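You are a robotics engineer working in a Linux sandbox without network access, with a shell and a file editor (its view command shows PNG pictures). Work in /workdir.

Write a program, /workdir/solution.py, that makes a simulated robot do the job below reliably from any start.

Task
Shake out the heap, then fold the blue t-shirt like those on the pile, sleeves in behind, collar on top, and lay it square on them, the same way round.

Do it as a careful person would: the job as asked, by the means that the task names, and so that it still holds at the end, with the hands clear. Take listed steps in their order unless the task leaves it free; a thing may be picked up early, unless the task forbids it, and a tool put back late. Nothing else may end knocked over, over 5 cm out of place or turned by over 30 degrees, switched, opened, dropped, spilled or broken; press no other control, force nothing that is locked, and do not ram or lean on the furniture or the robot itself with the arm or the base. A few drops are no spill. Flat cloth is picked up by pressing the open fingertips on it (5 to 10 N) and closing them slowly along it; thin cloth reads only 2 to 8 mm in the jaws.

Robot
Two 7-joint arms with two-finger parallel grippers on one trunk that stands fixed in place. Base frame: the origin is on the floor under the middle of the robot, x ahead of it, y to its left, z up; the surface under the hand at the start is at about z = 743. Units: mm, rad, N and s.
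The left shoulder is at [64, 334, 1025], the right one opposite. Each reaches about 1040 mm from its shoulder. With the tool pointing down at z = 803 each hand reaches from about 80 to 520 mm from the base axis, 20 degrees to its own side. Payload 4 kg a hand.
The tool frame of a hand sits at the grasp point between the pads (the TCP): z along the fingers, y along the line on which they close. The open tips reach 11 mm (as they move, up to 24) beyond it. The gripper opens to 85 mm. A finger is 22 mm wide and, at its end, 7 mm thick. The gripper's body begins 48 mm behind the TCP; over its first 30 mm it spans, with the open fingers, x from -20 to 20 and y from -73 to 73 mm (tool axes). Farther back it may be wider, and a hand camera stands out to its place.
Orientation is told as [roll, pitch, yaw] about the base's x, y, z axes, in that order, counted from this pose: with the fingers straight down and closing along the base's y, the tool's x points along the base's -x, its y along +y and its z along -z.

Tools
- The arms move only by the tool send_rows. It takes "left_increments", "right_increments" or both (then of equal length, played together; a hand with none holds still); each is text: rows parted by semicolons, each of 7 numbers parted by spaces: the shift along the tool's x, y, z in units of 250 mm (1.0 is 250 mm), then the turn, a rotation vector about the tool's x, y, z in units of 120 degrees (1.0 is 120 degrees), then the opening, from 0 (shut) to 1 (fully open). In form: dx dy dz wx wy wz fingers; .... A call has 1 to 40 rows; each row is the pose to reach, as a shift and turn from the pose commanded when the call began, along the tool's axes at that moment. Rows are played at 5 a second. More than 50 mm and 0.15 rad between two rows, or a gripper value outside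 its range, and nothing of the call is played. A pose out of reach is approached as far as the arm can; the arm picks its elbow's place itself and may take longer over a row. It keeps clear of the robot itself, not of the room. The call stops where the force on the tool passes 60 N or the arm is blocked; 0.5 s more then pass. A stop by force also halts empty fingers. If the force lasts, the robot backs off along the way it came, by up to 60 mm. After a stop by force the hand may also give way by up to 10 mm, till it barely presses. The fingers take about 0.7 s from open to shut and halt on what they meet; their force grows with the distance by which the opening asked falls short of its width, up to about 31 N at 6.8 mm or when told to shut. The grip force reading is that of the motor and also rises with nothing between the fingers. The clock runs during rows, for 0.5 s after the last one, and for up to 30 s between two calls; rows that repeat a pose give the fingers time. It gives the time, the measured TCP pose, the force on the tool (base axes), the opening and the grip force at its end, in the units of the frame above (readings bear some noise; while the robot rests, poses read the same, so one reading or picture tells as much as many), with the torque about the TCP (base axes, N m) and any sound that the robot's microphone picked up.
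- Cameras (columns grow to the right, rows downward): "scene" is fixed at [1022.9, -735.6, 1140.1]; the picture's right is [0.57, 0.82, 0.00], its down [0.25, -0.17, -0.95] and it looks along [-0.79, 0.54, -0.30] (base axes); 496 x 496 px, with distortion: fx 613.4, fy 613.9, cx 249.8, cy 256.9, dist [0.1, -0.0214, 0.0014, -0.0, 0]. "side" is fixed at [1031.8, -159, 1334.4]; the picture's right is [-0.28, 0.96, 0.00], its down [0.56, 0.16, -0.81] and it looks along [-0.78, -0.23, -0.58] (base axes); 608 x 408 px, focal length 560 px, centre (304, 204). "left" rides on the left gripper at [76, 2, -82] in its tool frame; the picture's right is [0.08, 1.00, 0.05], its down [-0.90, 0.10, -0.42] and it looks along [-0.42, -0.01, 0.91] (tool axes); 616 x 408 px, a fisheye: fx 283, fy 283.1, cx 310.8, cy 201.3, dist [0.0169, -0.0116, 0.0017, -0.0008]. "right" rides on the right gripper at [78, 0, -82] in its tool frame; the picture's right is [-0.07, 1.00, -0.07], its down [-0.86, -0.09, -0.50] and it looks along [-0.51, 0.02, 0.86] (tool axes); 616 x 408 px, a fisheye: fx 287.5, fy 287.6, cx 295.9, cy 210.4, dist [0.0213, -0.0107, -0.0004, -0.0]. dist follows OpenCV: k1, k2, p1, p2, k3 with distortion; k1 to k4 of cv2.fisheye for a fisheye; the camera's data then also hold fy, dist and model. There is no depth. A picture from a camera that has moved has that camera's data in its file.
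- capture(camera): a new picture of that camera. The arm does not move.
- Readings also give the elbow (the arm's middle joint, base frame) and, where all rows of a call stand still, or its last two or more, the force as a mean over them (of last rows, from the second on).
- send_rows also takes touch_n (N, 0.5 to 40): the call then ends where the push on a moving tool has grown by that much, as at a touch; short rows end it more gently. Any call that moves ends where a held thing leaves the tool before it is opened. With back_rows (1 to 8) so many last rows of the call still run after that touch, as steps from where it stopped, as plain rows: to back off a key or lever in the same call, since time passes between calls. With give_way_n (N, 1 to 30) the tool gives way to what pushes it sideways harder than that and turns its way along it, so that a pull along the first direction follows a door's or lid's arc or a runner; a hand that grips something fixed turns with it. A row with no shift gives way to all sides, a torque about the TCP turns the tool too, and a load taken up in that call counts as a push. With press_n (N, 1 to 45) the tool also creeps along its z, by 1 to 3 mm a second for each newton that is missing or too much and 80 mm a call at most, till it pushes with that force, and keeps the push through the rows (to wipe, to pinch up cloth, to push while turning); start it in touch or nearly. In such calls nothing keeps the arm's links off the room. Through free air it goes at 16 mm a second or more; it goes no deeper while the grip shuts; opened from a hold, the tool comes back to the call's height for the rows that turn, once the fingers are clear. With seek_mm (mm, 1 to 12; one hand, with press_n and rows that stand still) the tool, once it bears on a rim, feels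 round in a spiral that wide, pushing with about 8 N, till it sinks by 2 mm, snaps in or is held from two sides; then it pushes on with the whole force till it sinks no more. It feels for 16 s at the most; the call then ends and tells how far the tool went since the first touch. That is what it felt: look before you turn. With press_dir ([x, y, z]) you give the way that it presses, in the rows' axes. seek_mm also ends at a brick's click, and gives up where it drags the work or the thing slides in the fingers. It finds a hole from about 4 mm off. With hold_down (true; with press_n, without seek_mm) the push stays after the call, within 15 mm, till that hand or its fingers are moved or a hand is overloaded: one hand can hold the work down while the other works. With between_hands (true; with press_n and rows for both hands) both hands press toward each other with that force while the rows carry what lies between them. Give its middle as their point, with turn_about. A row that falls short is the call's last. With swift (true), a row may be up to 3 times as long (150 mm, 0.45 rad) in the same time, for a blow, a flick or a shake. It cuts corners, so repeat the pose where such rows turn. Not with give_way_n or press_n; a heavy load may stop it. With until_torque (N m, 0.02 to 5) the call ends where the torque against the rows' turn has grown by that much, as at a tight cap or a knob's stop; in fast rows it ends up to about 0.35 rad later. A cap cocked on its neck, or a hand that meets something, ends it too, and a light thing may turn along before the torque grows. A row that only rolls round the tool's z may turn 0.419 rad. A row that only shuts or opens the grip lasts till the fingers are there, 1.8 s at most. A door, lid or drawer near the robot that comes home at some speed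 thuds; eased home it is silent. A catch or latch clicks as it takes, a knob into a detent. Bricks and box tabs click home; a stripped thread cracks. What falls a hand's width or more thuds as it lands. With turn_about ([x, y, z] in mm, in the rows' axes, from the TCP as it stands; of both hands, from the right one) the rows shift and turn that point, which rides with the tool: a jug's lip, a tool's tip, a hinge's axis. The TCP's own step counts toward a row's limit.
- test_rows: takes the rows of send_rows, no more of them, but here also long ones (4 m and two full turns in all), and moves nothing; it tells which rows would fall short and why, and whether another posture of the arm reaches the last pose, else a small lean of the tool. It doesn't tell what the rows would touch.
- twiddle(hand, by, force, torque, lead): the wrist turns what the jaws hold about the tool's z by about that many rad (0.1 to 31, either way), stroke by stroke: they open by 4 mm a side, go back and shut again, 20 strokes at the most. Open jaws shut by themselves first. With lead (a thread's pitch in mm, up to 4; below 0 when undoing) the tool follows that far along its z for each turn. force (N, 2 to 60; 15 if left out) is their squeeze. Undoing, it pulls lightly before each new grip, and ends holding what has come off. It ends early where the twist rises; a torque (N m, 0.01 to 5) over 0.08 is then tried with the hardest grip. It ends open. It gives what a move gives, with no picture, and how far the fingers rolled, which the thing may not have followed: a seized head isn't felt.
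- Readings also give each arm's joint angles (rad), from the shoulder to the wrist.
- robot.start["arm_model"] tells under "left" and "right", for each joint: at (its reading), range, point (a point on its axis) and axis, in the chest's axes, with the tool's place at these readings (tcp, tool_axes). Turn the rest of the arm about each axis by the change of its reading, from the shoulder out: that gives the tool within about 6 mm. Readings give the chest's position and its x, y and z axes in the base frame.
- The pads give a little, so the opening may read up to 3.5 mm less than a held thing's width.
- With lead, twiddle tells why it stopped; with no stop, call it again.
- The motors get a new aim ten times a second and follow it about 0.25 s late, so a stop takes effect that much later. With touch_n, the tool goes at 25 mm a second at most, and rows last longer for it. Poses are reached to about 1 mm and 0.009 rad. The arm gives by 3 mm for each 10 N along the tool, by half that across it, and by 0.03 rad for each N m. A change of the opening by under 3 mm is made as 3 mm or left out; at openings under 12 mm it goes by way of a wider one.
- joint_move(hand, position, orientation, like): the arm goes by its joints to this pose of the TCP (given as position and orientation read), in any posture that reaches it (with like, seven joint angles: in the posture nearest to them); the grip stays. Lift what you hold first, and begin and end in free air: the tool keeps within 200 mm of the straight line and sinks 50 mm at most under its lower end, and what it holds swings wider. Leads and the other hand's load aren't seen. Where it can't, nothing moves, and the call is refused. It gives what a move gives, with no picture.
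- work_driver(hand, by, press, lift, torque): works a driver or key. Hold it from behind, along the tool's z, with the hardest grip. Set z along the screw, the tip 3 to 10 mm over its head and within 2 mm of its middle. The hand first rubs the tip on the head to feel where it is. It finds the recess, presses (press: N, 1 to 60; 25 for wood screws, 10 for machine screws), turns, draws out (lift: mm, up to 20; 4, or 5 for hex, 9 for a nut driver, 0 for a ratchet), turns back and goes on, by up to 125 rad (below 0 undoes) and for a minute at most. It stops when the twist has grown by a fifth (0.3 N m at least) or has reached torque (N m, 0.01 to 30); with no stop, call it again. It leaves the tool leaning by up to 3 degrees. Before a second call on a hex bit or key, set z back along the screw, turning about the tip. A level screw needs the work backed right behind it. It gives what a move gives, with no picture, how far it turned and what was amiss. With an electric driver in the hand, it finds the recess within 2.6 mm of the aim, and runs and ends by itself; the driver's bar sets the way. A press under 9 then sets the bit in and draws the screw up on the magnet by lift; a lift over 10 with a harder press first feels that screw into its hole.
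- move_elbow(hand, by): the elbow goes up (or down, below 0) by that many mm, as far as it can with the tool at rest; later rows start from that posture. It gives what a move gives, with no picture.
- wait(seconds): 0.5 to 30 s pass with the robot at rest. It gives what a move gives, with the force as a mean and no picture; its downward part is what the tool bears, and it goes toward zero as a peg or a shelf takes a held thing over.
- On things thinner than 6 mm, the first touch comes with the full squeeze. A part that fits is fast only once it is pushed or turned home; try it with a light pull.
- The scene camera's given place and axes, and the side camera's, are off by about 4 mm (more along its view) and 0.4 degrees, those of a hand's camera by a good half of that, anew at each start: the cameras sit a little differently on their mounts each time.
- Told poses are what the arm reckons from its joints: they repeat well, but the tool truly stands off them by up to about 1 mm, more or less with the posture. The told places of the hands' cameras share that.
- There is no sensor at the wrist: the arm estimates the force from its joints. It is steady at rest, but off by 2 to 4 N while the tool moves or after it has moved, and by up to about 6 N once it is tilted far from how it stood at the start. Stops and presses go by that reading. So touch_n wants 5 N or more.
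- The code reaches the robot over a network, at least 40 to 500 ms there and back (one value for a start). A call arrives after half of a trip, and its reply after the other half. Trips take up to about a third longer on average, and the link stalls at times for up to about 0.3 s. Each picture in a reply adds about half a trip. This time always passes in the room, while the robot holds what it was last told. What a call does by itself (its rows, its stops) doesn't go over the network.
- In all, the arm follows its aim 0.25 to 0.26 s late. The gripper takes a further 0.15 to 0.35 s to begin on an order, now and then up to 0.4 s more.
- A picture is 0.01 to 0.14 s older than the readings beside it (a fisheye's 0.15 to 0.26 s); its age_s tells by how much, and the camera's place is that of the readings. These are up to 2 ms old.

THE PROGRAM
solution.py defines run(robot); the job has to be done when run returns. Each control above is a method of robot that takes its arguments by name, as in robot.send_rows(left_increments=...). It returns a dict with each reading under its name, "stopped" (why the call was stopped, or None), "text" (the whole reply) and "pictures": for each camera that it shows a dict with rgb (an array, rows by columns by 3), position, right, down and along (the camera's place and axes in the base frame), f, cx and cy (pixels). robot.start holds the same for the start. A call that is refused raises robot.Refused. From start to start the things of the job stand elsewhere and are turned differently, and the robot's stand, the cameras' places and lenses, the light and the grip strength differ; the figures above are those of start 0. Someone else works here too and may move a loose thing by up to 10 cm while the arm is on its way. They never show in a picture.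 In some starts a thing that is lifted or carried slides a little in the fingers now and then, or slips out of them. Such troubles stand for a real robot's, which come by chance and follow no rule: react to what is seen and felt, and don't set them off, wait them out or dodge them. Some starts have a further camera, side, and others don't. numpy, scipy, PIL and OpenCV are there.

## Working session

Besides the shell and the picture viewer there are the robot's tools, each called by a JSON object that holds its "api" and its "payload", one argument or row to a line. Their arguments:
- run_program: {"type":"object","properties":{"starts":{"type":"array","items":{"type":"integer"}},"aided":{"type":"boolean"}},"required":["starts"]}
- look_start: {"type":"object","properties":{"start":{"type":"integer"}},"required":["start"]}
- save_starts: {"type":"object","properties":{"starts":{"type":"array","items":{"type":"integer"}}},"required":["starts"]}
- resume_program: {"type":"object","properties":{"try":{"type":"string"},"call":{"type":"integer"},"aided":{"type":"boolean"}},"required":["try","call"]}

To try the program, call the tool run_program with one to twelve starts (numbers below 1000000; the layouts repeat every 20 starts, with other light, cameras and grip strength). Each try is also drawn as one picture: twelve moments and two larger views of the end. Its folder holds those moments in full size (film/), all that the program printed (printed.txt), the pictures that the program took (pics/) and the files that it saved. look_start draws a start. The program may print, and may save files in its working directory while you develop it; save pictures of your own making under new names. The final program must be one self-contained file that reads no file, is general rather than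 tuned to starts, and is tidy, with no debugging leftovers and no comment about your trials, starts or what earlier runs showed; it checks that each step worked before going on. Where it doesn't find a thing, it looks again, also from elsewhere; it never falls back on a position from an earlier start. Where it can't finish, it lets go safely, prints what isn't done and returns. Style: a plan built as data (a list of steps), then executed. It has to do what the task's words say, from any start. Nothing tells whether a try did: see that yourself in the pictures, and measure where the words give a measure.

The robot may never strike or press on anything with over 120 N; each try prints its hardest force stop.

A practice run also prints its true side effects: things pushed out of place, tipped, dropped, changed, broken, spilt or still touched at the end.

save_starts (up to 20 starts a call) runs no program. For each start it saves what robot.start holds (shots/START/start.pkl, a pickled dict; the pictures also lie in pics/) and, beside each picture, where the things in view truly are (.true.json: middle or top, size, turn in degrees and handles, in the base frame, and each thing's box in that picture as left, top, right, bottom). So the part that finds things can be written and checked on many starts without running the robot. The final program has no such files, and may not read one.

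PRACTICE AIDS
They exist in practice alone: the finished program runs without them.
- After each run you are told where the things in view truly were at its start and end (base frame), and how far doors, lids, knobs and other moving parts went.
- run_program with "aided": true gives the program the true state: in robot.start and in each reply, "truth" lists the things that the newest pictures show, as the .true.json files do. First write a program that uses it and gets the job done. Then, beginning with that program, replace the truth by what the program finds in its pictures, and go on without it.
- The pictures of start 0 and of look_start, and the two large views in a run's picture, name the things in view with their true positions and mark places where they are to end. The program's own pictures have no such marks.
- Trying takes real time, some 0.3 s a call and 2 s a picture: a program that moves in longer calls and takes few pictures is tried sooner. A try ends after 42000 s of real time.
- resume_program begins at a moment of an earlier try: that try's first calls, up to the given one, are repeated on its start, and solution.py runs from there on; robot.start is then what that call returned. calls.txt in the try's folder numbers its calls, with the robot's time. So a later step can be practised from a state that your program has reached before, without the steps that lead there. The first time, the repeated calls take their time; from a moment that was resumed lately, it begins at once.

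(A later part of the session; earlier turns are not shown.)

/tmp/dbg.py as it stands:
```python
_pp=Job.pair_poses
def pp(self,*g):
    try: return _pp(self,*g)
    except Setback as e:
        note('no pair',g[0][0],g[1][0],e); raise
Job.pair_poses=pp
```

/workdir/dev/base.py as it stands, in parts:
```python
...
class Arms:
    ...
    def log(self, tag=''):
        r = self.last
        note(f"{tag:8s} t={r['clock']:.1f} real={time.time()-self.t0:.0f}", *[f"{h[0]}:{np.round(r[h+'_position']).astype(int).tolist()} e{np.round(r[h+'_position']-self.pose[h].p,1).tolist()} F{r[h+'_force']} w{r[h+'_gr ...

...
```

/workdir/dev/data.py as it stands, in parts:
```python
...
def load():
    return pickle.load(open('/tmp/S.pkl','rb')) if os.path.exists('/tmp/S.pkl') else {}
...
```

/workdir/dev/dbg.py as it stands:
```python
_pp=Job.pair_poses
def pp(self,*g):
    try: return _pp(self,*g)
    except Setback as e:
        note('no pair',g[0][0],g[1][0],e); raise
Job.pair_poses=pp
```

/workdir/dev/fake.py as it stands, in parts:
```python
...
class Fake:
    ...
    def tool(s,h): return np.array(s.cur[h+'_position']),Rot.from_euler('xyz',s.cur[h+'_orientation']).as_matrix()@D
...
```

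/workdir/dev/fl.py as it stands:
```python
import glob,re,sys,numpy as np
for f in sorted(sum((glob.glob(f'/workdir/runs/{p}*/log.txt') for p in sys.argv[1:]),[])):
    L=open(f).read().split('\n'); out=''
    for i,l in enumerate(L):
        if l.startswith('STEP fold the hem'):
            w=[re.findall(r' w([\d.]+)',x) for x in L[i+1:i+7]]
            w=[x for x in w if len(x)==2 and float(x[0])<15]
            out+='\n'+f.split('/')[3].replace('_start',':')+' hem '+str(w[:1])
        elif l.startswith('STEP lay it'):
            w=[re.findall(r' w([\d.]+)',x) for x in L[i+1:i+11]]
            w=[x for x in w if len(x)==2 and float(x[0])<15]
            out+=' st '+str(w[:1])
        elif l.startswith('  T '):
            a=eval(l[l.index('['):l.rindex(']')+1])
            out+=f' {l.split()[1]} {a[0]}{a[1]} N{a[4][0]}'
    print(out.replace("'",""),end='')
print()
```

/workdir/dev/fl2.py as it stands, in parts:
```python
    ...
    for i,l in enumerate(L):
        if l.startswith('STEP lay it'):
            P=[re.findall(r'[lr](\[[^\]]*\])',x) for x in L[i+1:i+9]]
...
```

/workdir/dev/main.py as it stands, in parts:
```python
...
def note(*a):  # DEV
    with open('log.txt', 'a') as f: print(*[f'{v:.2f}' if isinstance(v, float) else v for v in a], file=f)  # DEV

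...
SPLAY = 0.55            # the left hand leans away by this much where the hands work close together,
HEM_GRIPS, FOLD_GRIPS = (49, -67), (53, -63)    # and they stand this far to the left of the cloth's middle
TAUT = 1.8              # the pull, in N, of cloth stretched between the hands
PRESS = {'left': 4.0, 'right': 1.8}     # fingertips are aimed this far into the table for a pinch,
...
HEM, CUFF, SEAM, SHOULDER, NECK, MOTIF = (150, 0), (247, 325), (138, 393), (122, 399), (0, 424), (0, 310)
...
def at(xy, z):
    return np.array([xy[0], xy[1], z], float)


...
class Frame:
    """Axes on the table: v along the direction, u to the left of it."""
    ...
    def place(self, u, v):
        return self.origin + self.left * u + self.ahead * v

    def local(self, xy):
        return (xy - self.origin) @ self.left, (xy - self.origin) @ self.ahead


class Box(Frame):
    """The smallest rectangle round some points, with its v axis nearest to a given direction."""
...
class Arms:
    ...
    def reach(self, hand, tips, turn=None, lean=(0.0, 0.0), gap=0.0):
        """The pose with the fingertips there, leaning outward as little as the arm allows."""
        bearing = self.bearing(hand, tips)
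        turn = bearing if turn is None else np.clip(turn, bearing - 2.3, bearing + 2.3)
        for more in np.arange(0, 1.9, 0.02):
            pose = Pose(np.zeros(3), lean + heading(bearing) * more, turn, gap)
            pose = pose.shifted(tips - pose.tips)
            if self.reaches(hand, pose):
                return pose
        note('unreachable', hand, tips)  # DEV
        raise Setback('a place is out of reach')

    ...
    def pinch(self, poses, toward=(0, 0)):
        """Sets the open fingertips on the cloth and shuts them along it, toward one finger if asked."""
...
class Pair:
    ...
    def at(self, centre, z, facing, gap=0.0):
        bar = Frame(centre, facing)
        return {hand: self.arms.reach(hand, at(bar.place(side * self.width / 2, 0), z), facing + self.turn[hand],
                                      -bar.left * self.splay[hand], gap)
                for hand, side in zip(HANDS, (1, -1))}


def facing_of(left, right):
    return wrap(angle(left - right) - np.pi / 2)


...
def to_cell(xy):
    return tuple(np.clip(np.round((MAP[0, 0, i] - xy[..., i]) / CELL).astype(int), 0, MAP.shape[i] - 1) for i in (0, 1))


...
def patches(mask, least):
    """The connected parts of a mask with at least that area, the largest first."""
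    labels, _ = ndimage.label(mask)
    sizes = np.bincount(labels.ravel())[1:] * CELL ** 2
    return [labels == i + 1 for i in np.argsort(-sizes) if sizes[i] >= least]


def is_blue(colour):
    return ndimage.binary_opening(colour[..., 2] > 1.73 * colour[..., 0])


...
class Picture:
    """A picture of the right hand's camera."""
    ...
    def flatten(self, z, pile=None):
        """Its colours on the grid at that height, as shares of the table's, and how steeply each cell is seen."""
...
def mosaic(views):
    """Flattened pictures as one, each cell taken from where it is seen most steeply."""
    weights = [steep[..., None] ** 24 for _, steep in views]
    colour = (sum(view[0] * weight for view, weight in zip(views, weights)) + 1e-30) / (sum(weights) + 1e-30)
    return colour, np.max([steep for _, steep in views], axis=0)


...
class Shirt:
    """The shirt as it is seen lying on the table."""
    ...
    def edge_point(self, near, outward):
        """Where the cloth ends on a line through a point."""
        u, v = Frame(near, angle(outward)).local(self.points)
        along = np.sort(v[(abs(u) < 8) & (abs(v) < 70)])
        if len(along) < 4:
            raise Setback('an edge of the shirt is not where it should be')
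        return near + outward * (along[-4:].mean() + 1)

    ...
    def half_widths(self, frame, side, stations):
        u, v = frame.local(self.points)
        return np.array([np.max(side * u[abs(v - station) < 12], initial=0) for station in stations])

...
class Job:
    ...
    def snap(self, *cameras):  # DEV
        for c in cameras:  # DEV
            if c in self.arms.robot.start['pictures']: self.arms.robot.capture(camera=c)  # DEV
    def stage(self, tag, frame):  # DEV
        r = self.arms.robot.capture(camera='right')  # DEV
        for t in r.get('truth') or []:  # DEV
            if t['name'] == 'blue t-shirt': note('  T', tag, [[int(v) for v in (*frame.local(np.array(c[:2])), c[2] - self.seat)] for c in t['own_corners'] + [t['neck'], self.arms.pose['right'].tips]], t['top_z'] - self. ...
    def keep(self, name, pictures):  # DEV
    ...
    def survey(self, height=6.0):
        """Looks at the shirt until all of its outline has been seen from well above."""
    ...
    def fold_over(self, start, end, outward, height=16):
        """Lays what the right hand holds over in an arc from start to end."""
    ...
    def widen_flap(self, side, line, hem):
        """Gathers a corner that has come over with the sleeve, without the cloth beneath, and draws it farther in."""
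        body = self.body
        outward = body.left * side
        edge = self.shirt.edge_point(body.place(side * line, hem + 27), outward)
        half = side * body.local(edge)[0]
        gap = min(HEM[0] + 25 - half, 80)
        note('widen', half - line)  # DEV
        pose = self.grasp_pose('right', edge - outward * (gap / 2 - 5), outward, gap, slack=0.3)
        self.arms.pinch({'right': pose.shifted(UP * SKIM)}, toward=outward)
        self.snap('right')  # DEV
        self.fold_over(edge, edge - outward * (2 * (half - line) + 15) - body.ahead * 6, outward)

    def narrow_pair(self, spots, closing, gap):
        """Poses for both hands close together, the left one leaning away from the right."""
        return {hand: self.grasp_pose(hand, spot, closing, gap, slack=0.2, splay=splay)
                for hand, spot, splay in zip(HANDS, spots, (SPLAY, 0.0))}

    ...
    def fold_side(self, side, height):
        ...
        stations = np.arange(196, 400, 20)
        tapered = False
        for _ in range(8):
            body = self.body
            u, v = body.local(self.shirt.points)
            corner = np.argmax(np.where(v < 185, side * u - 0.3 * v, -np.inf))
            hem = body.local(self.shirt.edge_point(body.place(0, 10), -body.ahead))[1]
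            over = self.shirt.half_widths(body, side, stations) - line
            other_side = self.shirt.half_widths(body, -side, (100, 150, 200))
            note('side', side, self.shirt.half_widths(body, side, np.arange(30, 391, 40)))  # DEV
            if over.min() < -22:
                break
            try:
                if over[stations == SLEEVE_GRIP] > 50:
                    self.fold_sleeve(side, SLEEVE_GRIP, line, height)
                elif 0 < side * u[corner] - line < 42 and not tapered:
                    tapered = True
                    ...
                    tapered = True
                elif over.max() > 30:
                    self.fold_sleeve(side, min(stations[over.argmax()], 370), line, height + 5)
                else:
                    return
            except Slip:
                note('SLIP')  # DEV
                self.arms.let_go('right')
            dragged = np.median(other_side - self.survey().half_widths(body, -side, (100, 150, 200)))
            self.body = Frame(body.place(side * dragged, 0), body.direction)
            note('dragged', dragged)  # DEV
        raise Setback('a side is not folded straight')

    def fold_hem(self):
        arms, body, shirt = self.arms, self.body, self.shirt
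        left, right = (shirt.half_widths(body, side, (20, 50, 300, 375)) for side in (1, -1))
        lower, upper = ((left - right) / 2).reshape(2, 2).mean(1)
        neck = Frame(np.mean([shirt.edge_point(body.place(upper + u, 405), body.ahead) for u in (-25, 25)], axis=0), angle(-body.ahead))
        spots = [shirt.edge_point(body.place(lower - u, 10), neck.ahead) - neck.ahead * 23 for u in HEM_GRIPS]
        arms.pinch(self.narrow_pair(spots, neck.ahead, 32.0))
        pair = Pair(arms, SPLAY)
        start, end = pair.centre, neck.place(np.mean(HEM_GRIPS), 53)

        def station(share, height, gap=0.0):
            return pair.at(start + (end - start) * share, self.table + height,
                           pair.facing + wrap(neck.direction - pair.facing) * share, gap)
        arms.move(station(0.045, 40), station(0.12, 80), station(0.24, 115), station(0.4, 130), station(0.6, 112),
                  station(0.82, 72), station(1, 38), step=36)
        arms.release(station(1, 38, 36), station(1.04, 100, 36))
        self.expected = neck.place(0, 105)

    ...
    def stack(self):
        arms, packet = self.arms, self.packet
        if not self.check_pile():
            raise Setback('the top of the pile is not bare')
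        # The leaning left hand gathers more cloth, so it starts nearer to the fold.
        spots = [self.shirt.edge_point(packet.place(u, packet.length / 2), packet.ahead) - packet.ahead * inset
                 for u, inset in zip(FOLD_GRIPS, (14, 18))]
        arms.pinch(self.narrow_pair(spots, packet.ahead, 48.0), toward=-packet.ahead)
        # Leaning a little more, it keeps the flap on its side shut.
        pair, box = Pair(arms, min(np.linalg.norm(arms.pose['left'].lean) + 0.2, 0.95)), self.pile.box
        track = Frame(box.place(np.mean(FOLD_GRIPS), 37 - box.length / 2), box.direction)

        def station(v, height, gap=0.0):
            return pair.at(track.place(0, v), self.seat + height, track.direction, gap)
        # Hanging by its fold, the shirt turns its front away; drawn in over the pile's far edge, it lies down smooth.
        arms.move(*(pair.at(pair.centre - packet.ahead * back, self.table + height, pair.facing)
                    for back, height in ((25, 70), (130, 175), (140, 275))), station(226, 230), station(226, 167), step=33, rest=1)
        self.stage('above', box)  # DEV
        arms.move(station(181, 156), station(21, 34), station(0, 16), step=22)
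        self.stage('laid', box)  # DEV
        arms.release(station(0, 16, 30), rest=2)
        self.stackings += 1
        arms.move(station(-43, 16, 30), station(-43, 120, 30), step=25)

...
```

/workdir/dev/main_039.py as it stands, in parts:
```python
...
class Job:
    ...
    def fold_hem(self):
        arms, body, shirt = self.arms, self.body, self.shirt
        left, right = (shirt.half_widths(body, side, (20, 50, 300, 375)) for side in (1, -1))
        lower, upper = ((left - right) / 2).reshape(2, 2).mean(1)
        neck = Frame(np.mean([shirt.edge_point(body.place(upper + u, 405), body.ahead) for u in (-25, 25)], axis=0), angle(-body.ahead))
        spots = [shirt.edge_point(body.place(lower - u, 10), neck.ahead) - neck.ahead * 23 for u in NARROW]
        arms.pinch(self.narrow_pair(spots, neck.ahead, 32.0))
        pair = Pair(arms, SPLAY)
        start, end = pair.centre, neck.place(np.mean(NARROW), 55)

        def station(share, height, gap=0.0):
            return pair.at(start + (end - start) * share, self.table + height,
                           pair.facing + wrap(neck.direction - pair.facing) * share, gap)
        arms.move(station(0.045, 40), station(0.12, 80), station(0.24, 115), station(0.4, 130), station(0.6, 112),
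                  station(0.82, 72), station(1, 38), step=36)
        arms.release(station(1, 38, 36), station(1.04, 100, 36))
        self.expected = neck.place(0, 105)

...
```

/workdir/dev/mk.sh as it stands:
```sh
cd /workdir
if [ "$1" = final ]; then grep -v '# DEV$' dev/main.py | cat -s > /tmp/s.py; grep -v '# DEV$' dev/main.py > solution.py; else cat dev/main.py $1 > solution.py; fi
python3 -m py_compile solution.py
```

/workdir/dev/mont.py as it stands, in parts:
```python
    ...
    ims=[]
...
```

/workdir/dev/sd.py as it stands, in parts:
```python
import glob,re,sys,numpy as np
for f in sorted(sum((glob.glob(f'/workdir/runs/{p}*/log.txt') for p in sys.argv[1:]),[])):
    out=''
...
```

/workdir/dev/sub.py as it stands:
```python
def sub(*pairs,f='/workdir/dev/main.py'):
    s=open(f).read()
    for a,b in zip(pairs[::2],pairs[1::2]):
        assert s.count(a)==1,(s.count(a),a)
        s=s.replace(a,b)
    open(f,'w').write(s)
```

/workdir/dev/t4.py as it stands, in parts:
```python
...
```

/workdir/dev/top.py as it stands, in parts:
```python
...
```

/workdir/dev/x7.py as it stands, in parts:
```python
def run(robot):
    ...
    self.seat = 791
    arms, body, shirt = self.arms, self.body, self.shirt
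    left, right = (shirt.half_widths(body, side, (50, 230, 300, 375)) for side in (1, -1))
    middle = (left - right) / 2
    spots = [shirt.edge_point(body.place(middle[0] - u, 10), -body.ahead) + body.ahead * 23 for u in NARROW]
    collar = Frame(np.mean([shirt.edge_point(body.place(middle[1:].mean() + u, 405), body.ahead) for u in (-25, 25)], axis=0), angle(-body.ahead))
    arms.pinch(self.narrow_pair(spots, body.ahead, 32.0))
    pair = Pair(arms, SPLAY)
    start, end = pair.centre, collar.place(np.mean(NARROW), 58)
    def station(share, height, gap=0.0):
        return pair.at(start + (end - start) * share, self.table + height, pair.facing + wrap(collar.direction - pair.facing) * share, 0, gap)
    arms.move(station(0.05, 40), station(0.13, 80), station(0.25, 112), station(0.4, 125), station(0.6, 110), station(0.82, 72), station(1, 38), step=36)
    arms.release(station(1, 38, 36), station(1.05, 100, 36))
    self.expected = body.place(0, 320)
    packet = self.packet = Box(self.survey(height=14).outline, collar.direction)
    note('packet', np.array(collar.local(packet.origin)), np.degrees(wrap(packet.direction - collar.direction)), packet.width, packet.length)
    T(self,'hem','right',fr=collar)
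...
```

```bash
cd /workdir && python3 dev/sd.py 040; python3 dev/fl.py 040; python3 dev/top.py runs/040*/top*.pkl; grep -E "^(overhang|motif|unreach)" runs/040*/log.txt | cut -c6-; python3 dev/pk.py 6 300 runs/040_start*
```

```text
040:172 -1 S123 [130, 93, 84, 83, 85] C58 [76, 82, 85, 84, 86] 
040:172  1 S106 [159, 135, 104, 99, 91] C86 [72, 77, 85, 90, 104]  P 179.81 210.36 0.93
040:173 -1 S156 [87, 82, 82, 80, 88] WIDEN [91, 92, 88, 84, 86] 
040:173  1 S147 [120, 104, 86, 88, 91] C67 [66, 80, 94, 106, 111]  P 185.82 216.31 0.94
040:174 -1 S124 [140, 117, 88, 86, 88] C72 [73, 82, 85, 87, 92] 
040:174  1 S110 [158, 134, 106, 95, 92] C83 [78, 73, 76, 86, 93]  P 184.32 222.08 0.91
040:175 -1 S146 [114, 107, 103, 98, 98] WIDEN [60, 68, 87, 93, 94] 
040:175  1 S119 [125, 112, 82, 81, 82] C73 [66, 79, 88, 98, 102]  P 183.85 224.45 0.88
040:176 -1 S78 [115, 116, 117, 114, 116] WIDEN [64, 76, 96, 106, 120] S33 [68, 78, 89, 94, 91] 
040:176  1 S114 [130, 121, 110, 100, 93] C57 [66, 78, 91, 97, 93]  P 198.74 208.47 0.91
040:177 -1 S133 [106, 98, 96, 90, 89] WIDEN [69, 80, 88, 89, 88] 
040:177  1 S133 [118, 109, 104, 98, 90] WIDEN [91, 96, 102, 103, 99]  P 191.22 221.80 0.89
040:178 -1 S125 [97, 95, 92, 90, 89] WIDEN [64, 80, 88, 87, 85] 
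040:178  1 S102 [132, 122, 111, 100, 96] C60 [73, 85, 97, 102, 100]  P 192.18 216.15 0.90
040:179 -1 S111 [134, 134, 93, 80, 87] C82 [71, 72, 80, 81, 86] 
040:179  1 S142 [126, 114, 102, 96, 94] WIDEN [62, 70, 76, 89, 94]  P 175.10 210.88 0.92
040:180 -1 S133 [94, 93, 88, 84, 91] WIDEN [63, 72, 78, 82, 87] 
040:180  1 S113 [119, 116, 94, 84, 87] WIDEN [70, 73, 81, 89, 89]  P 175.26 210.57 0.91
040:182 -1 S150 [97, 92, 91, 86, 89] WIDEN [93, 91, 88, 84, 84] 
040:182  1 S144 [118, 110, 103, 96, 92] WIDEN [76, 87, 96, 100, 97]  P 185.09 218.39 0.92
040:186 -1 S109 [112, 102, 97, 94, 92] WIDEN [85, 89, 95, 96, 94] 
040:186  1 S122 [156, 134, 110, 93, 95] C80 [75, 79, 86, 90, 95]  P 190.99 221.72 0.90
040:187 -1 S127 [87, 86, 89, 87, 91] 
040:187  1 S82 [150, 147, 125, 113, 104] C77 [71, 75, 80, 91, 100]  P 194.42 210.06 0.91

040:172 hem [[4.4, 4.4]] hem [22, -105, -45][0, -103, -42] N0 st [[7.2, 6.4]] above [58, 139, -15][-22, 146, -12] N1 laid [68, 98, 7][-20, 97, 9] N7
040:173 hem [[4.1, 4.8]] hem [43, -103, -15][-31, -76, -24] N-6 st [[6.7, 7.8]] above [63, 131, -18][-49, 132, 14] N-7 laid [65, 100, 11][-50, 71, 13] N-6
040:174 hem [[5.2, 3.8]] hem [10, -87, -42][-5, -71, -43] N0 st [[6.6, 8.4]] above [48, 134, -10][-26, 154, 3] N-6 laid [55, 94, 7][-28, 81, 10] N-2
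040:175 hem [[4.8, 4.3]] hem [5, -85, -19][3, -78, -33] N-14 st [[6.7, 7.7]] above [35, 143, 0][-23, 139, 6] N-20 laid [43, 74, 13][-27, 75, 9] N-22
040:176 hem [[3.5, 1.9]] hem [13, -95, -25][-13, -87, -41] N-5 st [[7.2, 8.0]] above [38, 114, 3][-56, 143, -9] N-10 laid [52, 84, 6][-57, 91, 12] N-6
040:177 hem [[5.2, 3.2]] hem [34, -98, -35][-26, -85, -35] N0 st [[5.2, 6.8]] above [109, 129, -6][-40, 132, 0] N-4 laid [129, 78, -35][-37, 83, 14] N2
040:178 hem [[5.3, 6.8]] hem [16, -94, -38][-14, -91, -40] N0 st [[7.1, 7.8]] above [64, 130, -13][-39, 146, 0] N-10 laid [81, 98, 13][-42, 84, 16] N-5
040:179 hem [[4.1, 5.3]] hem [8, -90, -15][5, -70, -39] N2 st [[8.4, 8.9]] above [23, 131, -5][0, 139, 17] N-3 laid [25, 83, 12][-5, 59, 23] N0
040:180 hem [[5.9, 2.5]] hem [2, -97, -25][9, -65, -19] N-3 st [[8.4, 9.2]] above [41, 137, -9][-20, 136, 16] N5 laid [51, 93, 8][-16, 56, 16] N10
040:182 hem [[5.9, 6.7]] hem [48, -110, -34][-12, -84, -41] N-4 st [[8.1, 7.8]] above [86, 128, -13][-25, 135, 5] N-7 laid [102, 96, 7][-27, 80, 10] N1
040:186 hem [[3.9, 5.3]] hem [11, -96, -42][-30, -77, -41] N5 st [[8.1, 7.1]] above [29, 136, -5][-29, 147, 8] N0 laid [30, 87, 13][-41, 78, 9] N-4
040:187 hem [[6.4, 2.5]] hem [41, -99, -27][-11, -93, -43] N6 st [[7.6, 5.6]] above [70, 127, -7][-6, 145, 3] N6 laid [99, 88, 3][-10, 83, 12] N12
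040_start172/top17 box [[87, -104], [-72, -101], [-89, 104], [94, 102]] own [[72, 95], [-18, 93], [-23, 11], [44, 23]] N [6, 107] top 32 0.28
040_start173/top17 box [[87, -100], [-75, -106], [-80, 104], [107, 96]] own [[67, 98], [-51, 68], [46, 32], [-40, 8]] N [-5, 111] top 35 0.29
040_start174/top17 box [[86, -96], [-82, -111], [-97, 94], [78, 104]] own [[51, 87], [-33, 73], [-45, 33], [21, 47]] N [-9, 107] top 33 0.29
040_start176/top18 box [[-95, -93], [-83, 90], [98, 84], [90, -110]] own [[60, 73], [-52, 85], [-38, 26], [79, -2]] N [3, 95] top 33 0.29
040_start177/top16 box [[-86, -98], [-90, 101], [137, 76], [92, -105]] own [[137, 76], [-31, 81], [22, 42], [-19, 6]] N [6, 107] top 35 0.31
040_start179/top15 box [[82, -108], [-74, -117], [-81, 90], [84, 83]] own [[26, 71], [-8, 46], [29, -1], [38, -4]] N [0, 87] top 41 0.25
040_start180/top18 box [[-85, -118], [-85, 98], [72, 96], [77, -110]] own [[45, 82], [-21, 37], [-31, 40], [-12, 9]] N [2, 102] top 37 0.27
040_start182/top16 box [[91, -103], [-82, -106], [-80, 103], [113, 87]] own [[106, 95], [-25, 81], [22, 26], [-37, 16]] N [2, 106] top 34 0.29
040_start186/top14 box [[-69, -105], [-117, 91], [74, 111], [97, -96]] own [[33, 84], [-40, 77], [-22, 47], [34, 14]] N [-1, 112] top 36 0.29
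040_start187/top14 box [[-77, -95], [-85, 111], [107, 100], [90, -106]] own [[103, 88], [-6, 85], [-54, 12], [-9, 51]] N [20, 109] top 34 0.3
040_start172/log.txt:overhang [2.8 6.1 2.6 2.6]
040_start172/log.txt:motif [ 5. -5.] [1.5 4.8] 1.31 5.70
040_start172/log.txt:overhang [12.5 14.9  4.7  2.1]
040_start173/log.txt:overhang [3.4 4.4 3.9 0.1]
040_start173/log.txt:motif [ 0.4 -9.7] [4.6 7.6] -0.97 11.74
040_start173/log.txt:overhang [17.9 12.8  4.1  1.5]
040_start174/log.txt:overhang [1.7 6.1 1.7 1.7]
040_start174/log.txt:motif [-0.2  1. ] [-3.7  2.4] -4.42 12.20
040_start174/log.txt:overhang [ 2.8 14.4 15.5  7.7]
040_start175/log.txt:overhang [1.5 5.6 2.4 2.2]
040_start175/log.txt:unreachable left [361.1  28.2 799.3]
040_start176/log.txt:overhang [2.6 6.3 0.6 2.7]
040_start176/log.txt:motif [  6.4 -16. ] [ 2.2 -5.2] 2.12 14.75
040_start176/log.txt:overhang [19.3  7.  10.4  9. ]
040_start177/log.txt:overhang [1.9 5.5 2.2 2.4]
040_start177/log.txt:motif [ 6.7 -2.1] [8.7 2.5] 2.37 24.74
040_start177/log.txt:overhang [42.  12.5  3.1  3.1]
040_start178/log.txt:overhang [0.6 5.  0.9 1.9]
040_start178/log.txt:unreachable left [362.6 -25.8 800.9]
040_start179/log.txt:overhang [3.1 6.3 1.8 2.2]
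040_start179/log.txt:motif [ 0.5 -7. ] [-1.1 -8.5] -1.60 7.75
040_start179/log.txt:overhang [ 2.   5.6  1.7 11.9]
040_start180/log.txt:overhang [1.6 5.3 2.6 2.2]
040_start180/log.txt:motif [ -7.5 -15.4] [-2.4 -6.8] 2.16 7.56
040_start180/log.txt:overhang [ 3.1  7.3  5.3 13.5]
040_start182/log.txt:overhang [1.5 5.4 3.  1.2]
040_start182/log.txt:motif [ 2.  -7.1] [6.2 2.7] 2.25 13.30
040_start182/log.txt:overhang [21.2  8.1  4.1  2.6]
040_start186/log.txt:overhang [2.2 5.8 1.8 2. ]
040_start186/log.txt:motif [ 2.8 -1.1] [-9.8  4. ] -3.57 23.77
040_start186/log.txt:overhang [ 3.8 16.4 30.   1.9]
040_start187/log.txt:overhang [2.  4.8 2.  2. ]
040_start187/log.txt:motif [9.4 1.3] [5.9 4.4] 2.20 15.98
040_start187/log.txt:overhang [24. 15.  4.  2.]
```

View /workdir/dev/o.png

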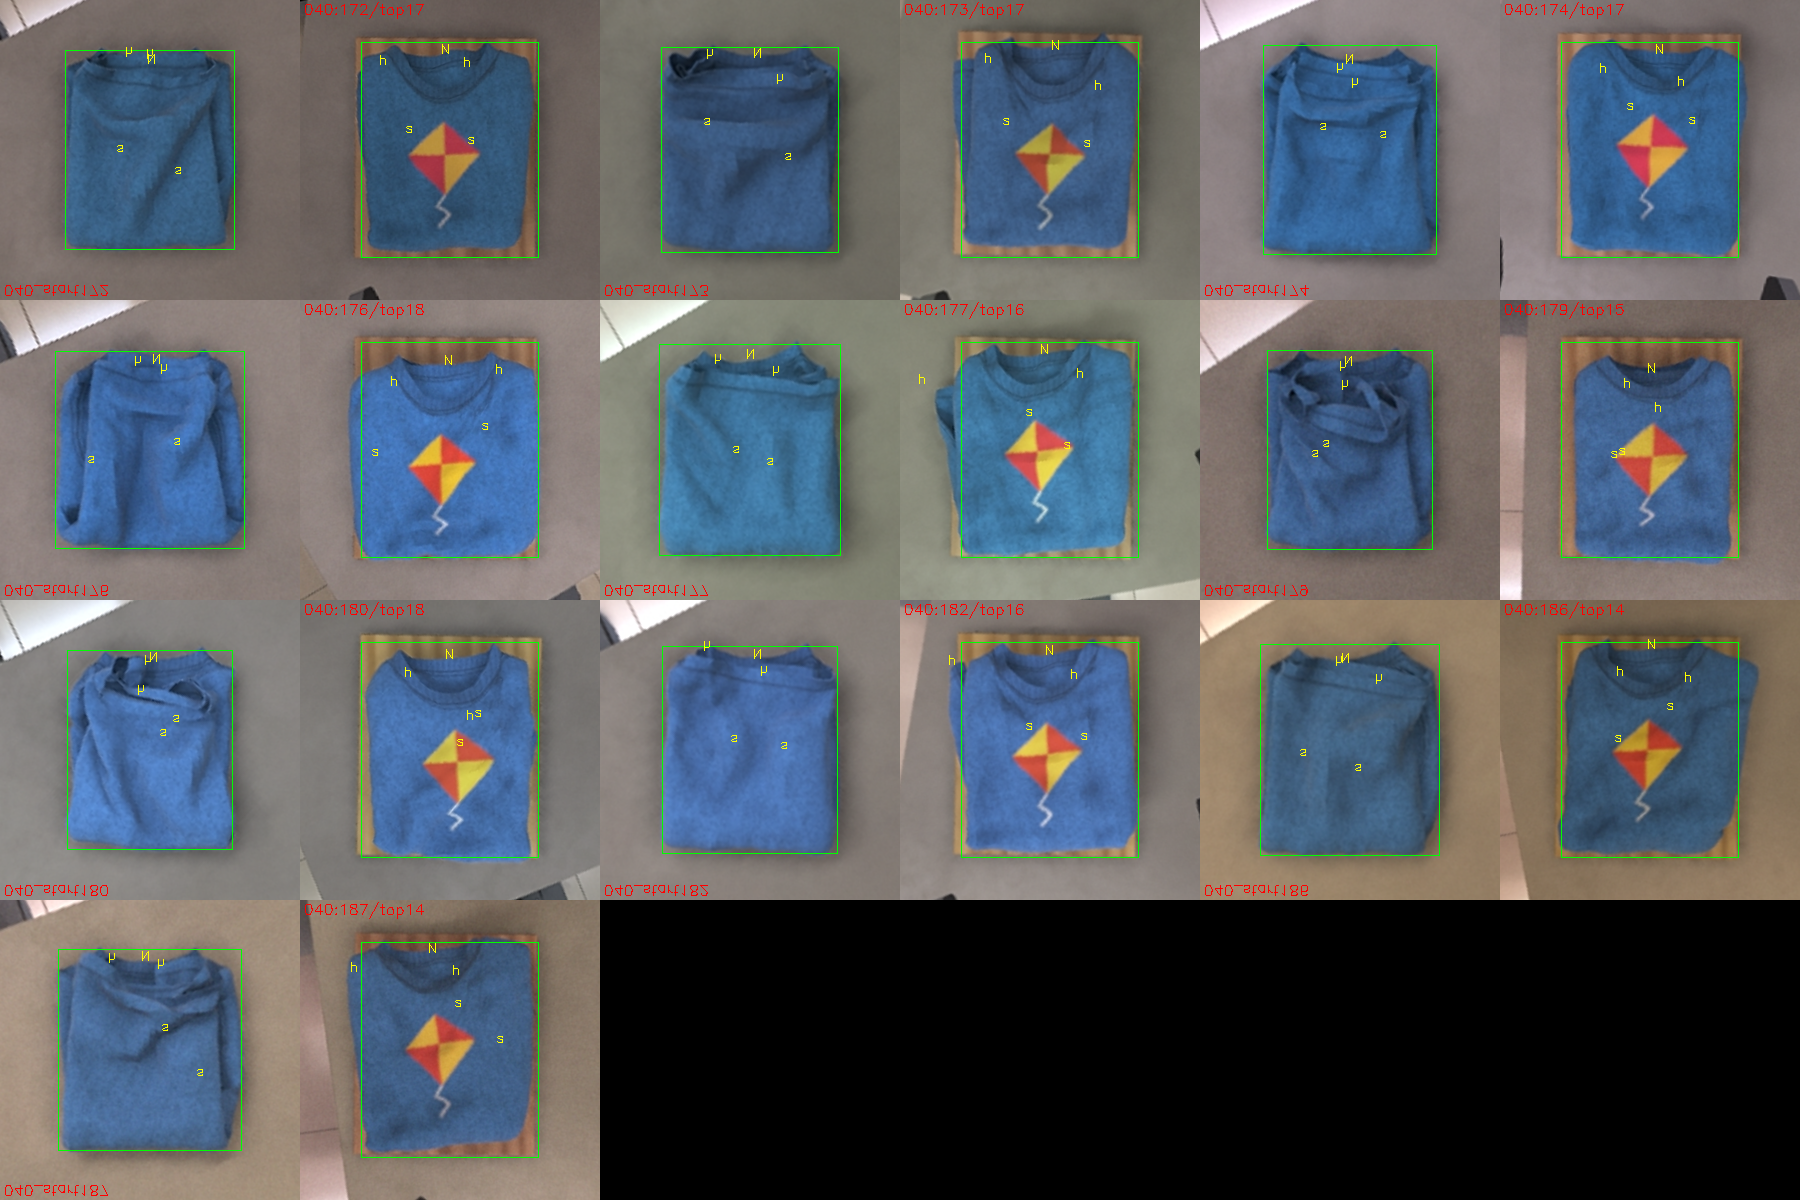

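```bash
cd /workdir && cat > dev/wd.py <<'E'
import glob,re,sys
for f in sorted(glob.glob(f'runs/{sys.argv[1]}*/log.txt')):
    L=open(f).read().split('\n'); n=0
    for i,l in enumerate(L):
        m=re.match(r' truth map (\d+)',l)
        if m: n=int(m.group(1))
        if l.startswith('widen'):
            print(f[:-7]+f'map{n:02d}.pkl',f[:-7]+f'map{n+1:02d}.pkl'); print(f[5:17],l,*[x[x.index('r['):].split(' J')[0] for x in L[i+1:i+4]],file=sys.stderr)
E
R=260 python3 dev/t4.py 6 320 $(python3 dev/wd.py 040)
```

```text
040_start173 widen 15.16 r[703, -383, 784] e1 F0.1 w81.0 r[684, -348, 749] e1 F0.7 w4.8 r[713, -390, 758] e0 F0.4 w4.8
040_start175 widen 42.54 r[722, -173, 779] e1 F0.6 w61.7 r[706, -146, 744] e1 F0.3 w3.6 r[765, -234, 753] e1 F0.7 w3.6
040_start176 widen 43.62 r[718, -238, 783] e1 F-1.9 w59.2 r[704, -212, 748] e1 F-0.2 w4.8 r[760, -303, 757] e1 F0.8 w4.8
040_start177 widen 33.49 r[721, -225, 775] e1 F-0.1 w69.2 r[703, -196, 740] e0 F-1.9 w4.4 r[754, -267, 749] e1 F-0.8 w4.4
040_start177 widen 44.82 r[813, -364, 775] e1 F0.0 w57.2 r[828, -389, 740] e0 F-0.2 w3.6 r[775, -293, 749] e1 F-0.6 w3.6
040_start178 widen 25.20 r[699, -283, 782] e1 F-1.7 w77.2 r[681, -249, 747] e1 F-1.1 w5.3 r[719, -309, 756] e2 F-0.8 w5.3
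040_start179 widen 52.99 r[783, -413, 786] e1 F-0.7 w49.9 r[796, -434, 751] e0 F1.0 w3.1 r[738, -322, 760] e1 F0.0 w3.1
040_start180 widen 22.68 r[699, -315, 784] e2 F0.2 w79.2 r[680, -279, 749] e1 F0.4 w4.5 r[716, -334, 758] e1 F0.2 w4.5
040_start180 widen 52.50 r[782, -450, 784] e0 F0.7 w50.1 r[794, -473, 749] e0 F-0.8 w3.1 r[741, -359, 758] e0 F-1.4 w3.1
040_start182 widen 24.95 r[697, -253, 775] e1 F-0.1 w78.1 r[679, -219, 740] e2 F1.9 w4.1 r[717, -277, 749] e1 F1.4 w4.1
040_start182 widen 46.48 r[774, -381, 775] e1 F1.6 w56.2 r[788, -406, 740] e0 F0.8 w3.3 r[739, -304, 749] e1 F1.5 w3.3
040_start186 widen 38.82 r[680, -314, 779] e1 F-0.7 w63.2 r[665, -286, 744] e1 F-0.1 w3.9 r[717, -369, 753] e0 F-0.2 w3.7
```

View /workdir/dev/o.png

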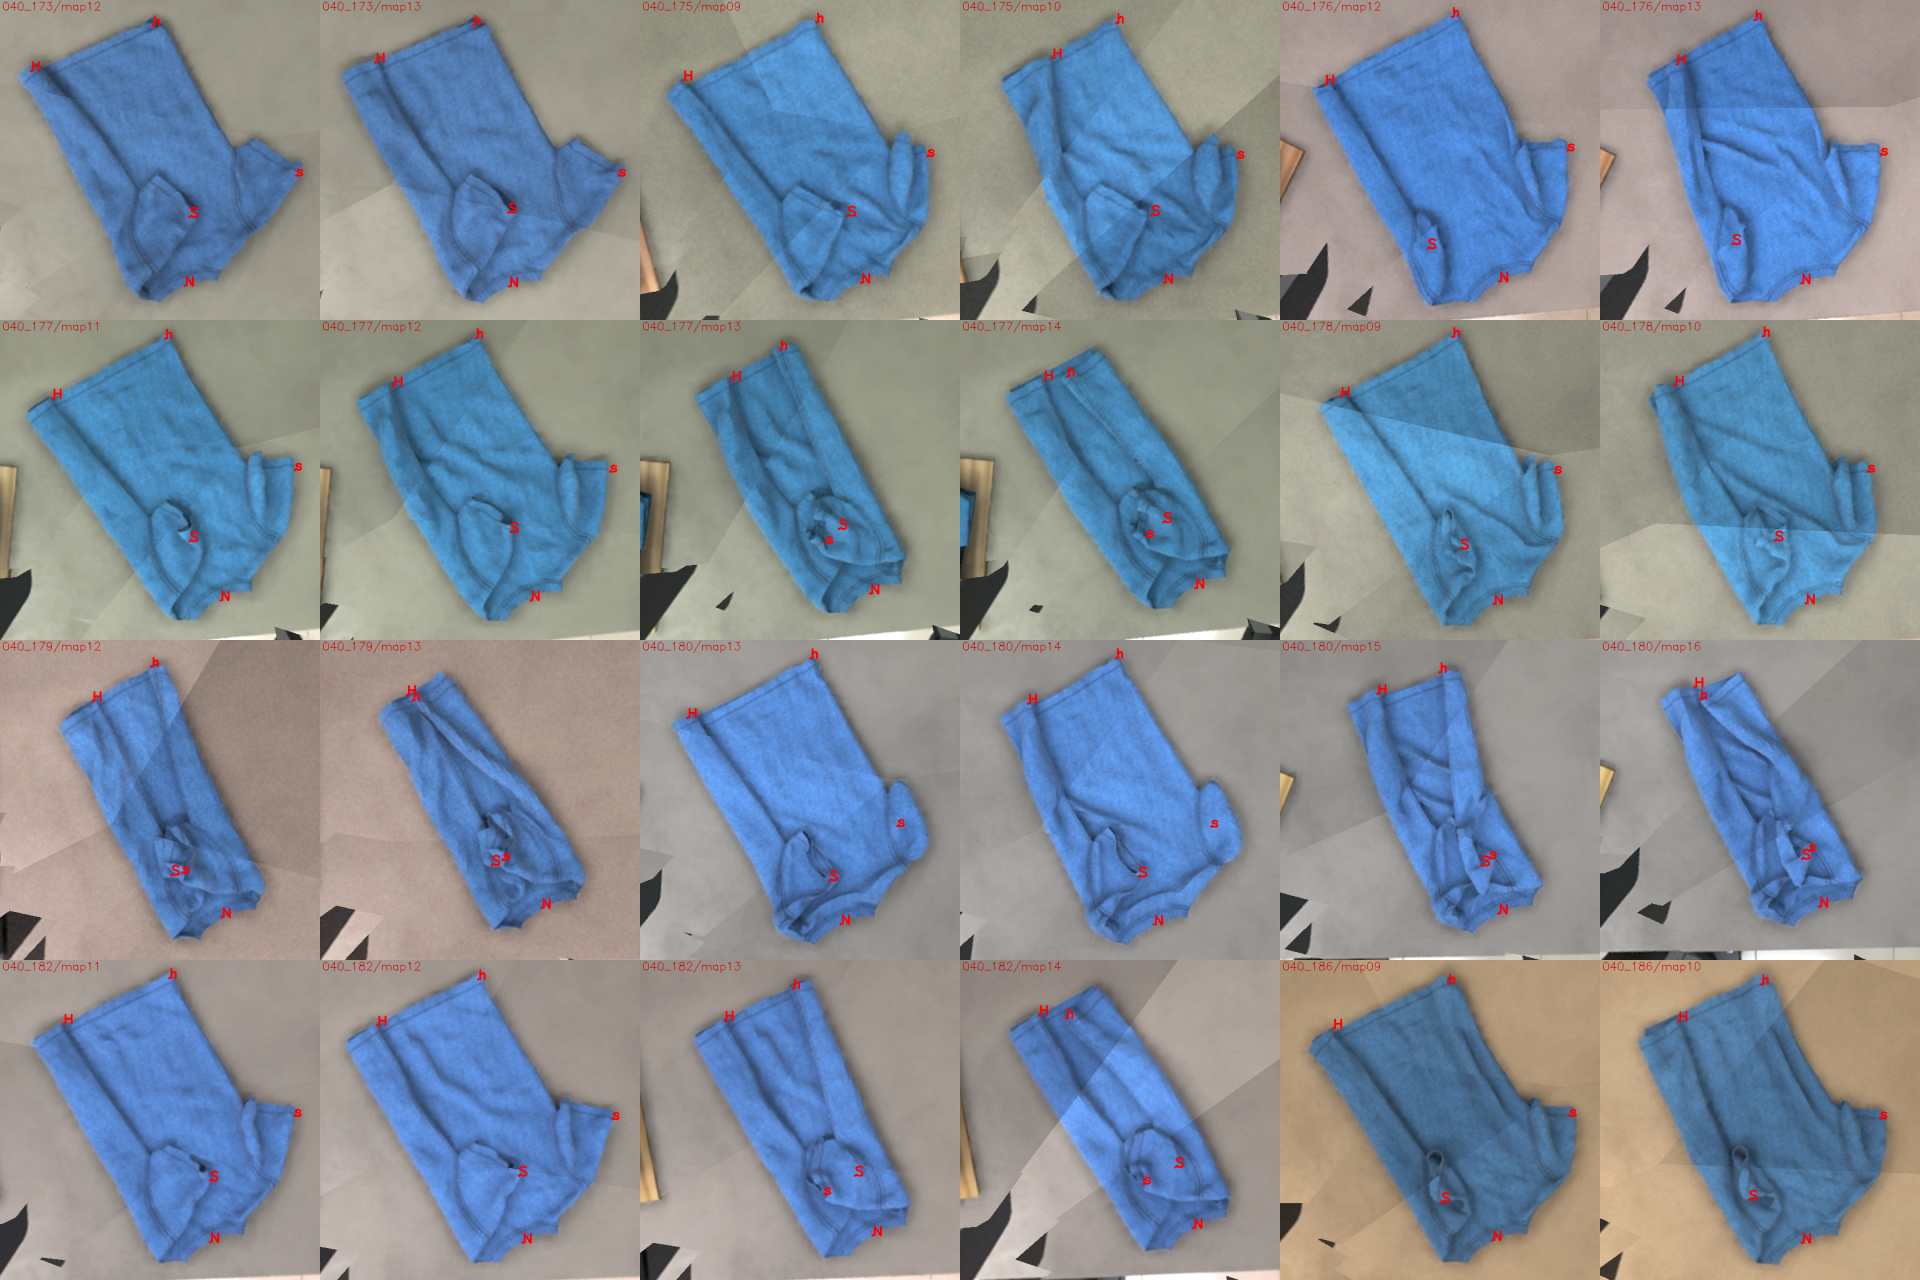

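```bash
cd /workdir && grep -h dragged runs/040*/log.txt | awk '{printf "%s ", $2} END{print ""}'; for s in 172 173 175; do grep dragged runs/040_start$s/log.txt | tr '\n' ' '; echo; done
cat > dev/rl.py <<'E'
"""reload a saved survey as a Shirt"""
import sys,pickle,numpy as np
sys.path.insert(0,'/workdir/dev')
import main as m
from scipy import ndimage
class Tool: pass
def pics(f):
    cams,table=pickle.load(open(f,'rb')); out=[]
    for c in cams:
        p=m.Picture.__new__(m.Picture); p.camera=c; p.eye=np.array(c['position']); p.tool=Tool(); p.tool.p,p.tool.axes=c['tool']; p.tool.gap=c['gap']; p.truth=c['truth']; out.append(p)
    return out,table
def shirt(f,h=6):
    P,table=pics(f); t=[t for t in P[-1].truth if t['name']=='blue t-shirt'][0]
    colour,_=m.mosaic([p.flatten(table+h) for p in P])
    mask=[k for k in m.patches(ndimage.binary_fill_holes(m.is_blue(colour)),3000) if k[m.to_cell(np.array(t['centre'][:2]))]][0]
    return m.Shirt(mask,colour),t
E
cat > dev/fl3.py <<'E'
import glob,re,sys
from rl import *
rows=[]
for f in sorted(sum((glob.glob(f'/workdir/runs/{p}*/log.txt') for p in sys.argv[1:]),[])):
    L=open(f).read().split('\n')
    for i,l in enumerate(L):
        k=re.match(r' truth map (\d+)',l)
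        if k: n=int(k.group(1))
        if l.startswith('STEP lay it'):
            s,t=shirt(f[:-7]+f'map{n:02d}.pkl',14); b=m.Box(s.outline,0.5)
            e=[s.half_widths(b,sd,[b.length/2-30])[0] for sd in (1,-1)]
            c=[b.local(np.array(q[:2]))[0] for q in t['own_corners'][:2]]
        if l.startswith('  T laid'):
            a=eval(l[l.index('['):l.rindex(']')+1]); o=a[5][0]+63
            rows.append((e[0]-53,a[0][0]-o-e[0],a[0][0]-o-c[0],e[1]-63,-(a[1][0]-o)-e[1],c[1]-(a[1][0]-o)))
R=np.array(rows); R=R[np.argsort(R[:,0])]; print(R[:,:3].T.round().astype(int)); R=R[np.argsort(R[:,3])]; print(R[:,3:].T.round().astype(int)); print(np.corrcoef(R.T).round(2).tolist())
E
cd dev && python3 fl3.py 035 036 038 040
```

```text
0.29 -1.15 0.29 -7.49 0.82 1.87 -0.87 -12.50 0.97 -2.52 0.77 0.00 -1.02 7.90 1.72 -13.38 0.17 6.22 0.79 0.00 0.00 -0.20 4.88 0.00 -7.21 0.09 4.47 0.00 -0.93 -0.46 0.73 -0.73 1.73 0.00 5.57 0.00 -2.70 -0.15 9.09 -0.15 -1.61 0.17 -1.75 0.00 0.79 0.00 0.91 1.78 
dragged 0.29 dragged -1.15 dragged 0.29 dragged -7.49 
dragged 0.82 dragged 1.87 dragged -0.87 dragged -12.50 
dragged -1.02 dragged 7.90 dragged 1.72 dragged -13.38 
[[ 16  30  32  32  33  33  33  34  35  35  35  35  36  37  37  37  38  38  38  38  39  39  39  39  39  40  40  40  40  40  41  41  41  41  42  42  42  43  43  43  44  44  45  47  47  47]
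 [-32   9 -25 -18  27 -23 -30 -35 -14 -25 -37 -63 -35 -18 -64 -40 -15 -23 -17 -62   7 -31 -37 -27 -49   9 -24 -28 -37 -40 -59 -36 -90  -2   3 -33 -18 -66  33 -15  26 -23 -67   3 -48   3]
 [ 36  91  50  57  69  59  58  23  22  40  49  16  48  80   9  46  43  46  23  15  58  65  45  41  38  53  55  21  47  75  50  23  10  63  88  34  33  18  94  65  72  77  39 108  38  49]]
[[ 16  17  17  18  18  19  19  20  21  21  22  23  23  23  23  23  24  24  25  25  25  25  25  26  26  26  27  27  27  28  28  28  29  30  30  31  32  33  33  33  33  34  34  35  35  37]
 [-68 -31 -58 -73 -61 -69 -35 -62 -74 -57 -80 -72 -52 -55 -56 -36 -88 -37  -2 -69 -78 -72 -55 -70 -48 -57 -42 -15 -63 -71 -35 -50 -52 -65 -75 -48 -45 -59 -72 -54 -57  -5  -8 -75 -13 -43]
 [ 14  22  15  12  20  -2  46  10  27  30  11   4  11  38 -13  35 -55  19  31   8  -1  25  18   8  11  37  19  58  14  22  16  40 -21  23  23  17  36  10  11  27  15  56  54  -1  36  44]]
[[1.0, 0.02, 0.13, 0.48, 0.22, 0.23], [0.02, 1.0, 0.69, 0.1, -0.16, -0.11], [0.13, 0.69, 1.0, 0.19, -0.29, -0.21], [0.48, 0.1, 0.19, 1.0, 0.26, 0.22], [0.22, -0.16, -0.29, 0.26, 1.0, 0.64], [0.23, -0.11, -0.21, 0.22, 0.64, 1.0]]
```

```bash
cd /workdir/dev && cp main.py main_040.py && cat > /tmp/e.py <<'E'
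import sys; sys.path.insert(0,'.')
from sub import sub
sub('''HEM_GRIPS, FOLD_GRIPS = (49, -67), (53, -63)    # and they stand this far to the left of the cloth's middle
''','''NARROW = (49, -67)      # and at the closest they stand this far to the left of the cloth's middle
''')
sub("neck.ahead * 23 for u in HEM_GRIPS]","neck.ahead * 23 for u in NARROW]")
sub("np.mean(HEM_GRIPS)","np.mean(NARROW)")
sub('''        """The pose with the fingertips there, leaning outward as little as the arm allows."""''','''        """The pose with the fingertips there, leaning out or in as little as the arm allows."""''')
sub("for more in np.arange(0, 1.9, 0.02):","for more in sorted(np.arange(-20, 95) * 0.02, key=abs):")
sub('''        half = side * body.local(edge)[0]
        gap = min(HEM[0] + 25 - half, 80)
        note('widen', half - line)  # DEV
''','''        gap = min(HEM[0] + 25 - side * body.local(edge)[0], 80)
        note('widen', gap)  # DEV
''')
sub("        self.snap('right')  # DEV\n","")
sub("self.fold_over(edge, edge - outward * (2 * (half - line) + 15) - body.ahead * 6, outward)","self.fold_over(edge, body.place(side * (2 * line - HEM[0] + 14), hem + 21), outward)")
sub("other_side = self.shirt.half_widths(body, -side, (100, 150, 200))","other_side = self.shirt.half_widths(body, -side, stations - 40)")
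sub("self.survey().half_widths(body, -side, (100, 150, 200)))","self.survey().half_widths(body, -side, stations - 40))")
sub('''        # The leaning left hand gathers more cloth, so it starts nearer to the fold.
        spots = [self.shirt.edge_point(packet.place(u, packet.length / 2), packet.ahead) - packet.ahead * inset
                 for u, inset in zip(FOLD_GRIPS, (14, 18))]
        arms.pinch(self.narrow_pair(spots, packet.ahead, 48.0), toward=-packet.ahead)
''','''        ends = [self.shirt.edge_point(packet.place(u, packet.length / 2), packet.ahead) for u in (50, -50)]
        fold = Frame(np.mean(ends, axis=0), facing_of(*ends))
        left, right = (side * (self.shirt.half_widths(fold, side, [-30])[0] - 21) for side in (1, -1))
        # The leaning left hand gathers more cloth, so it starts nearer to the fold.
        spots = fold.place(max(left, NARROW[0]), -14), fold.place(min(right, NARROW[1]), -17)
        note('grips', left, right, np.degrees(fold.direction - packet.direction))  # DEV
        arms.pinch(self.narrow_pair(spots, fold.ahead, 48.0), toward=-fold.ahead)
''')
sub("box.place(np.mean(FOLD_GRIPS), 37 - box.length / 2)","box.place((pair.centre - packet.origin) @ fold.left, 37 - box.length / 2)")
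sub("pair.at(pair.centre - packet.ahead * back,","pair.at(pair.centre - fold.ahead * back,")
E
python3 /tmp/e.py && cd .. && sh dev/mk.sh dev/dbg.py && python3 dev/fake.py 15 18 10 16 3 2>&1 | tail; grep -A9 grips /tmp/fk/15/log.txt | cut -c1-120 | head -20
```

```text
15 The shirt lies folded on the pile.
18 The shirt lies folded on the pile.
10 The shirt lies folded on the pile.
16 The shirt lies folded on the pile.
3 The shirt lies folded on the pile.
grips 69.29 -68.14 0.84
  279 R9 l[560, -303, 803] e0 F0.0 w48.0 J0.1,1.6,2.3 r[625, -424, 805] e0 F0.0 w48.0 J0.4,1.3,-2.4 
  elbows 0.06 0.45 None
  281 R9 l[560, -303, 768] e0 F0.0 w48.0 J0.1,1.6,2.3 r[625, -424, 770] e0 F0.0 w48.0 J0.4,1.3,-2.4 
  284 R9 l[539, -315, 733] e0 F0.0 w4 J0.1,1.6,2.3 r[604, -436, 735] e0 F0.0 w4 J0.4,1.3,-2.4 
  291 R9 l[626, 116, 953] e0 F0.0 w4 J0.1,1.6,2.3 r[661, -17, 953] e0 F0.0 w4 J0.4,1.3,-2.4 
  294 R9 l[408, 58, 802] e0 F0.0 w4 J0.1,1.6,2.3 r[443, -75, 802] e0 F0.0 w4 J0.4,1.3,-2.4 
  296 R9 l[408, 58, 802] e0 F0.0 w30.0 J0.1,1.6,2.3 r[443, -75, 802] e0 F0.0 w30.0 J0.4,1.3,-2.4 
  298 R9 l[366, 47, 906] e0 F0.0 w30.0 J0.1,1.6,2.3 r[401, -86, 906] e0 F0.0 w30.0 J0.4,1.3,-2.4 
STEP see that it lies square and flat
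```

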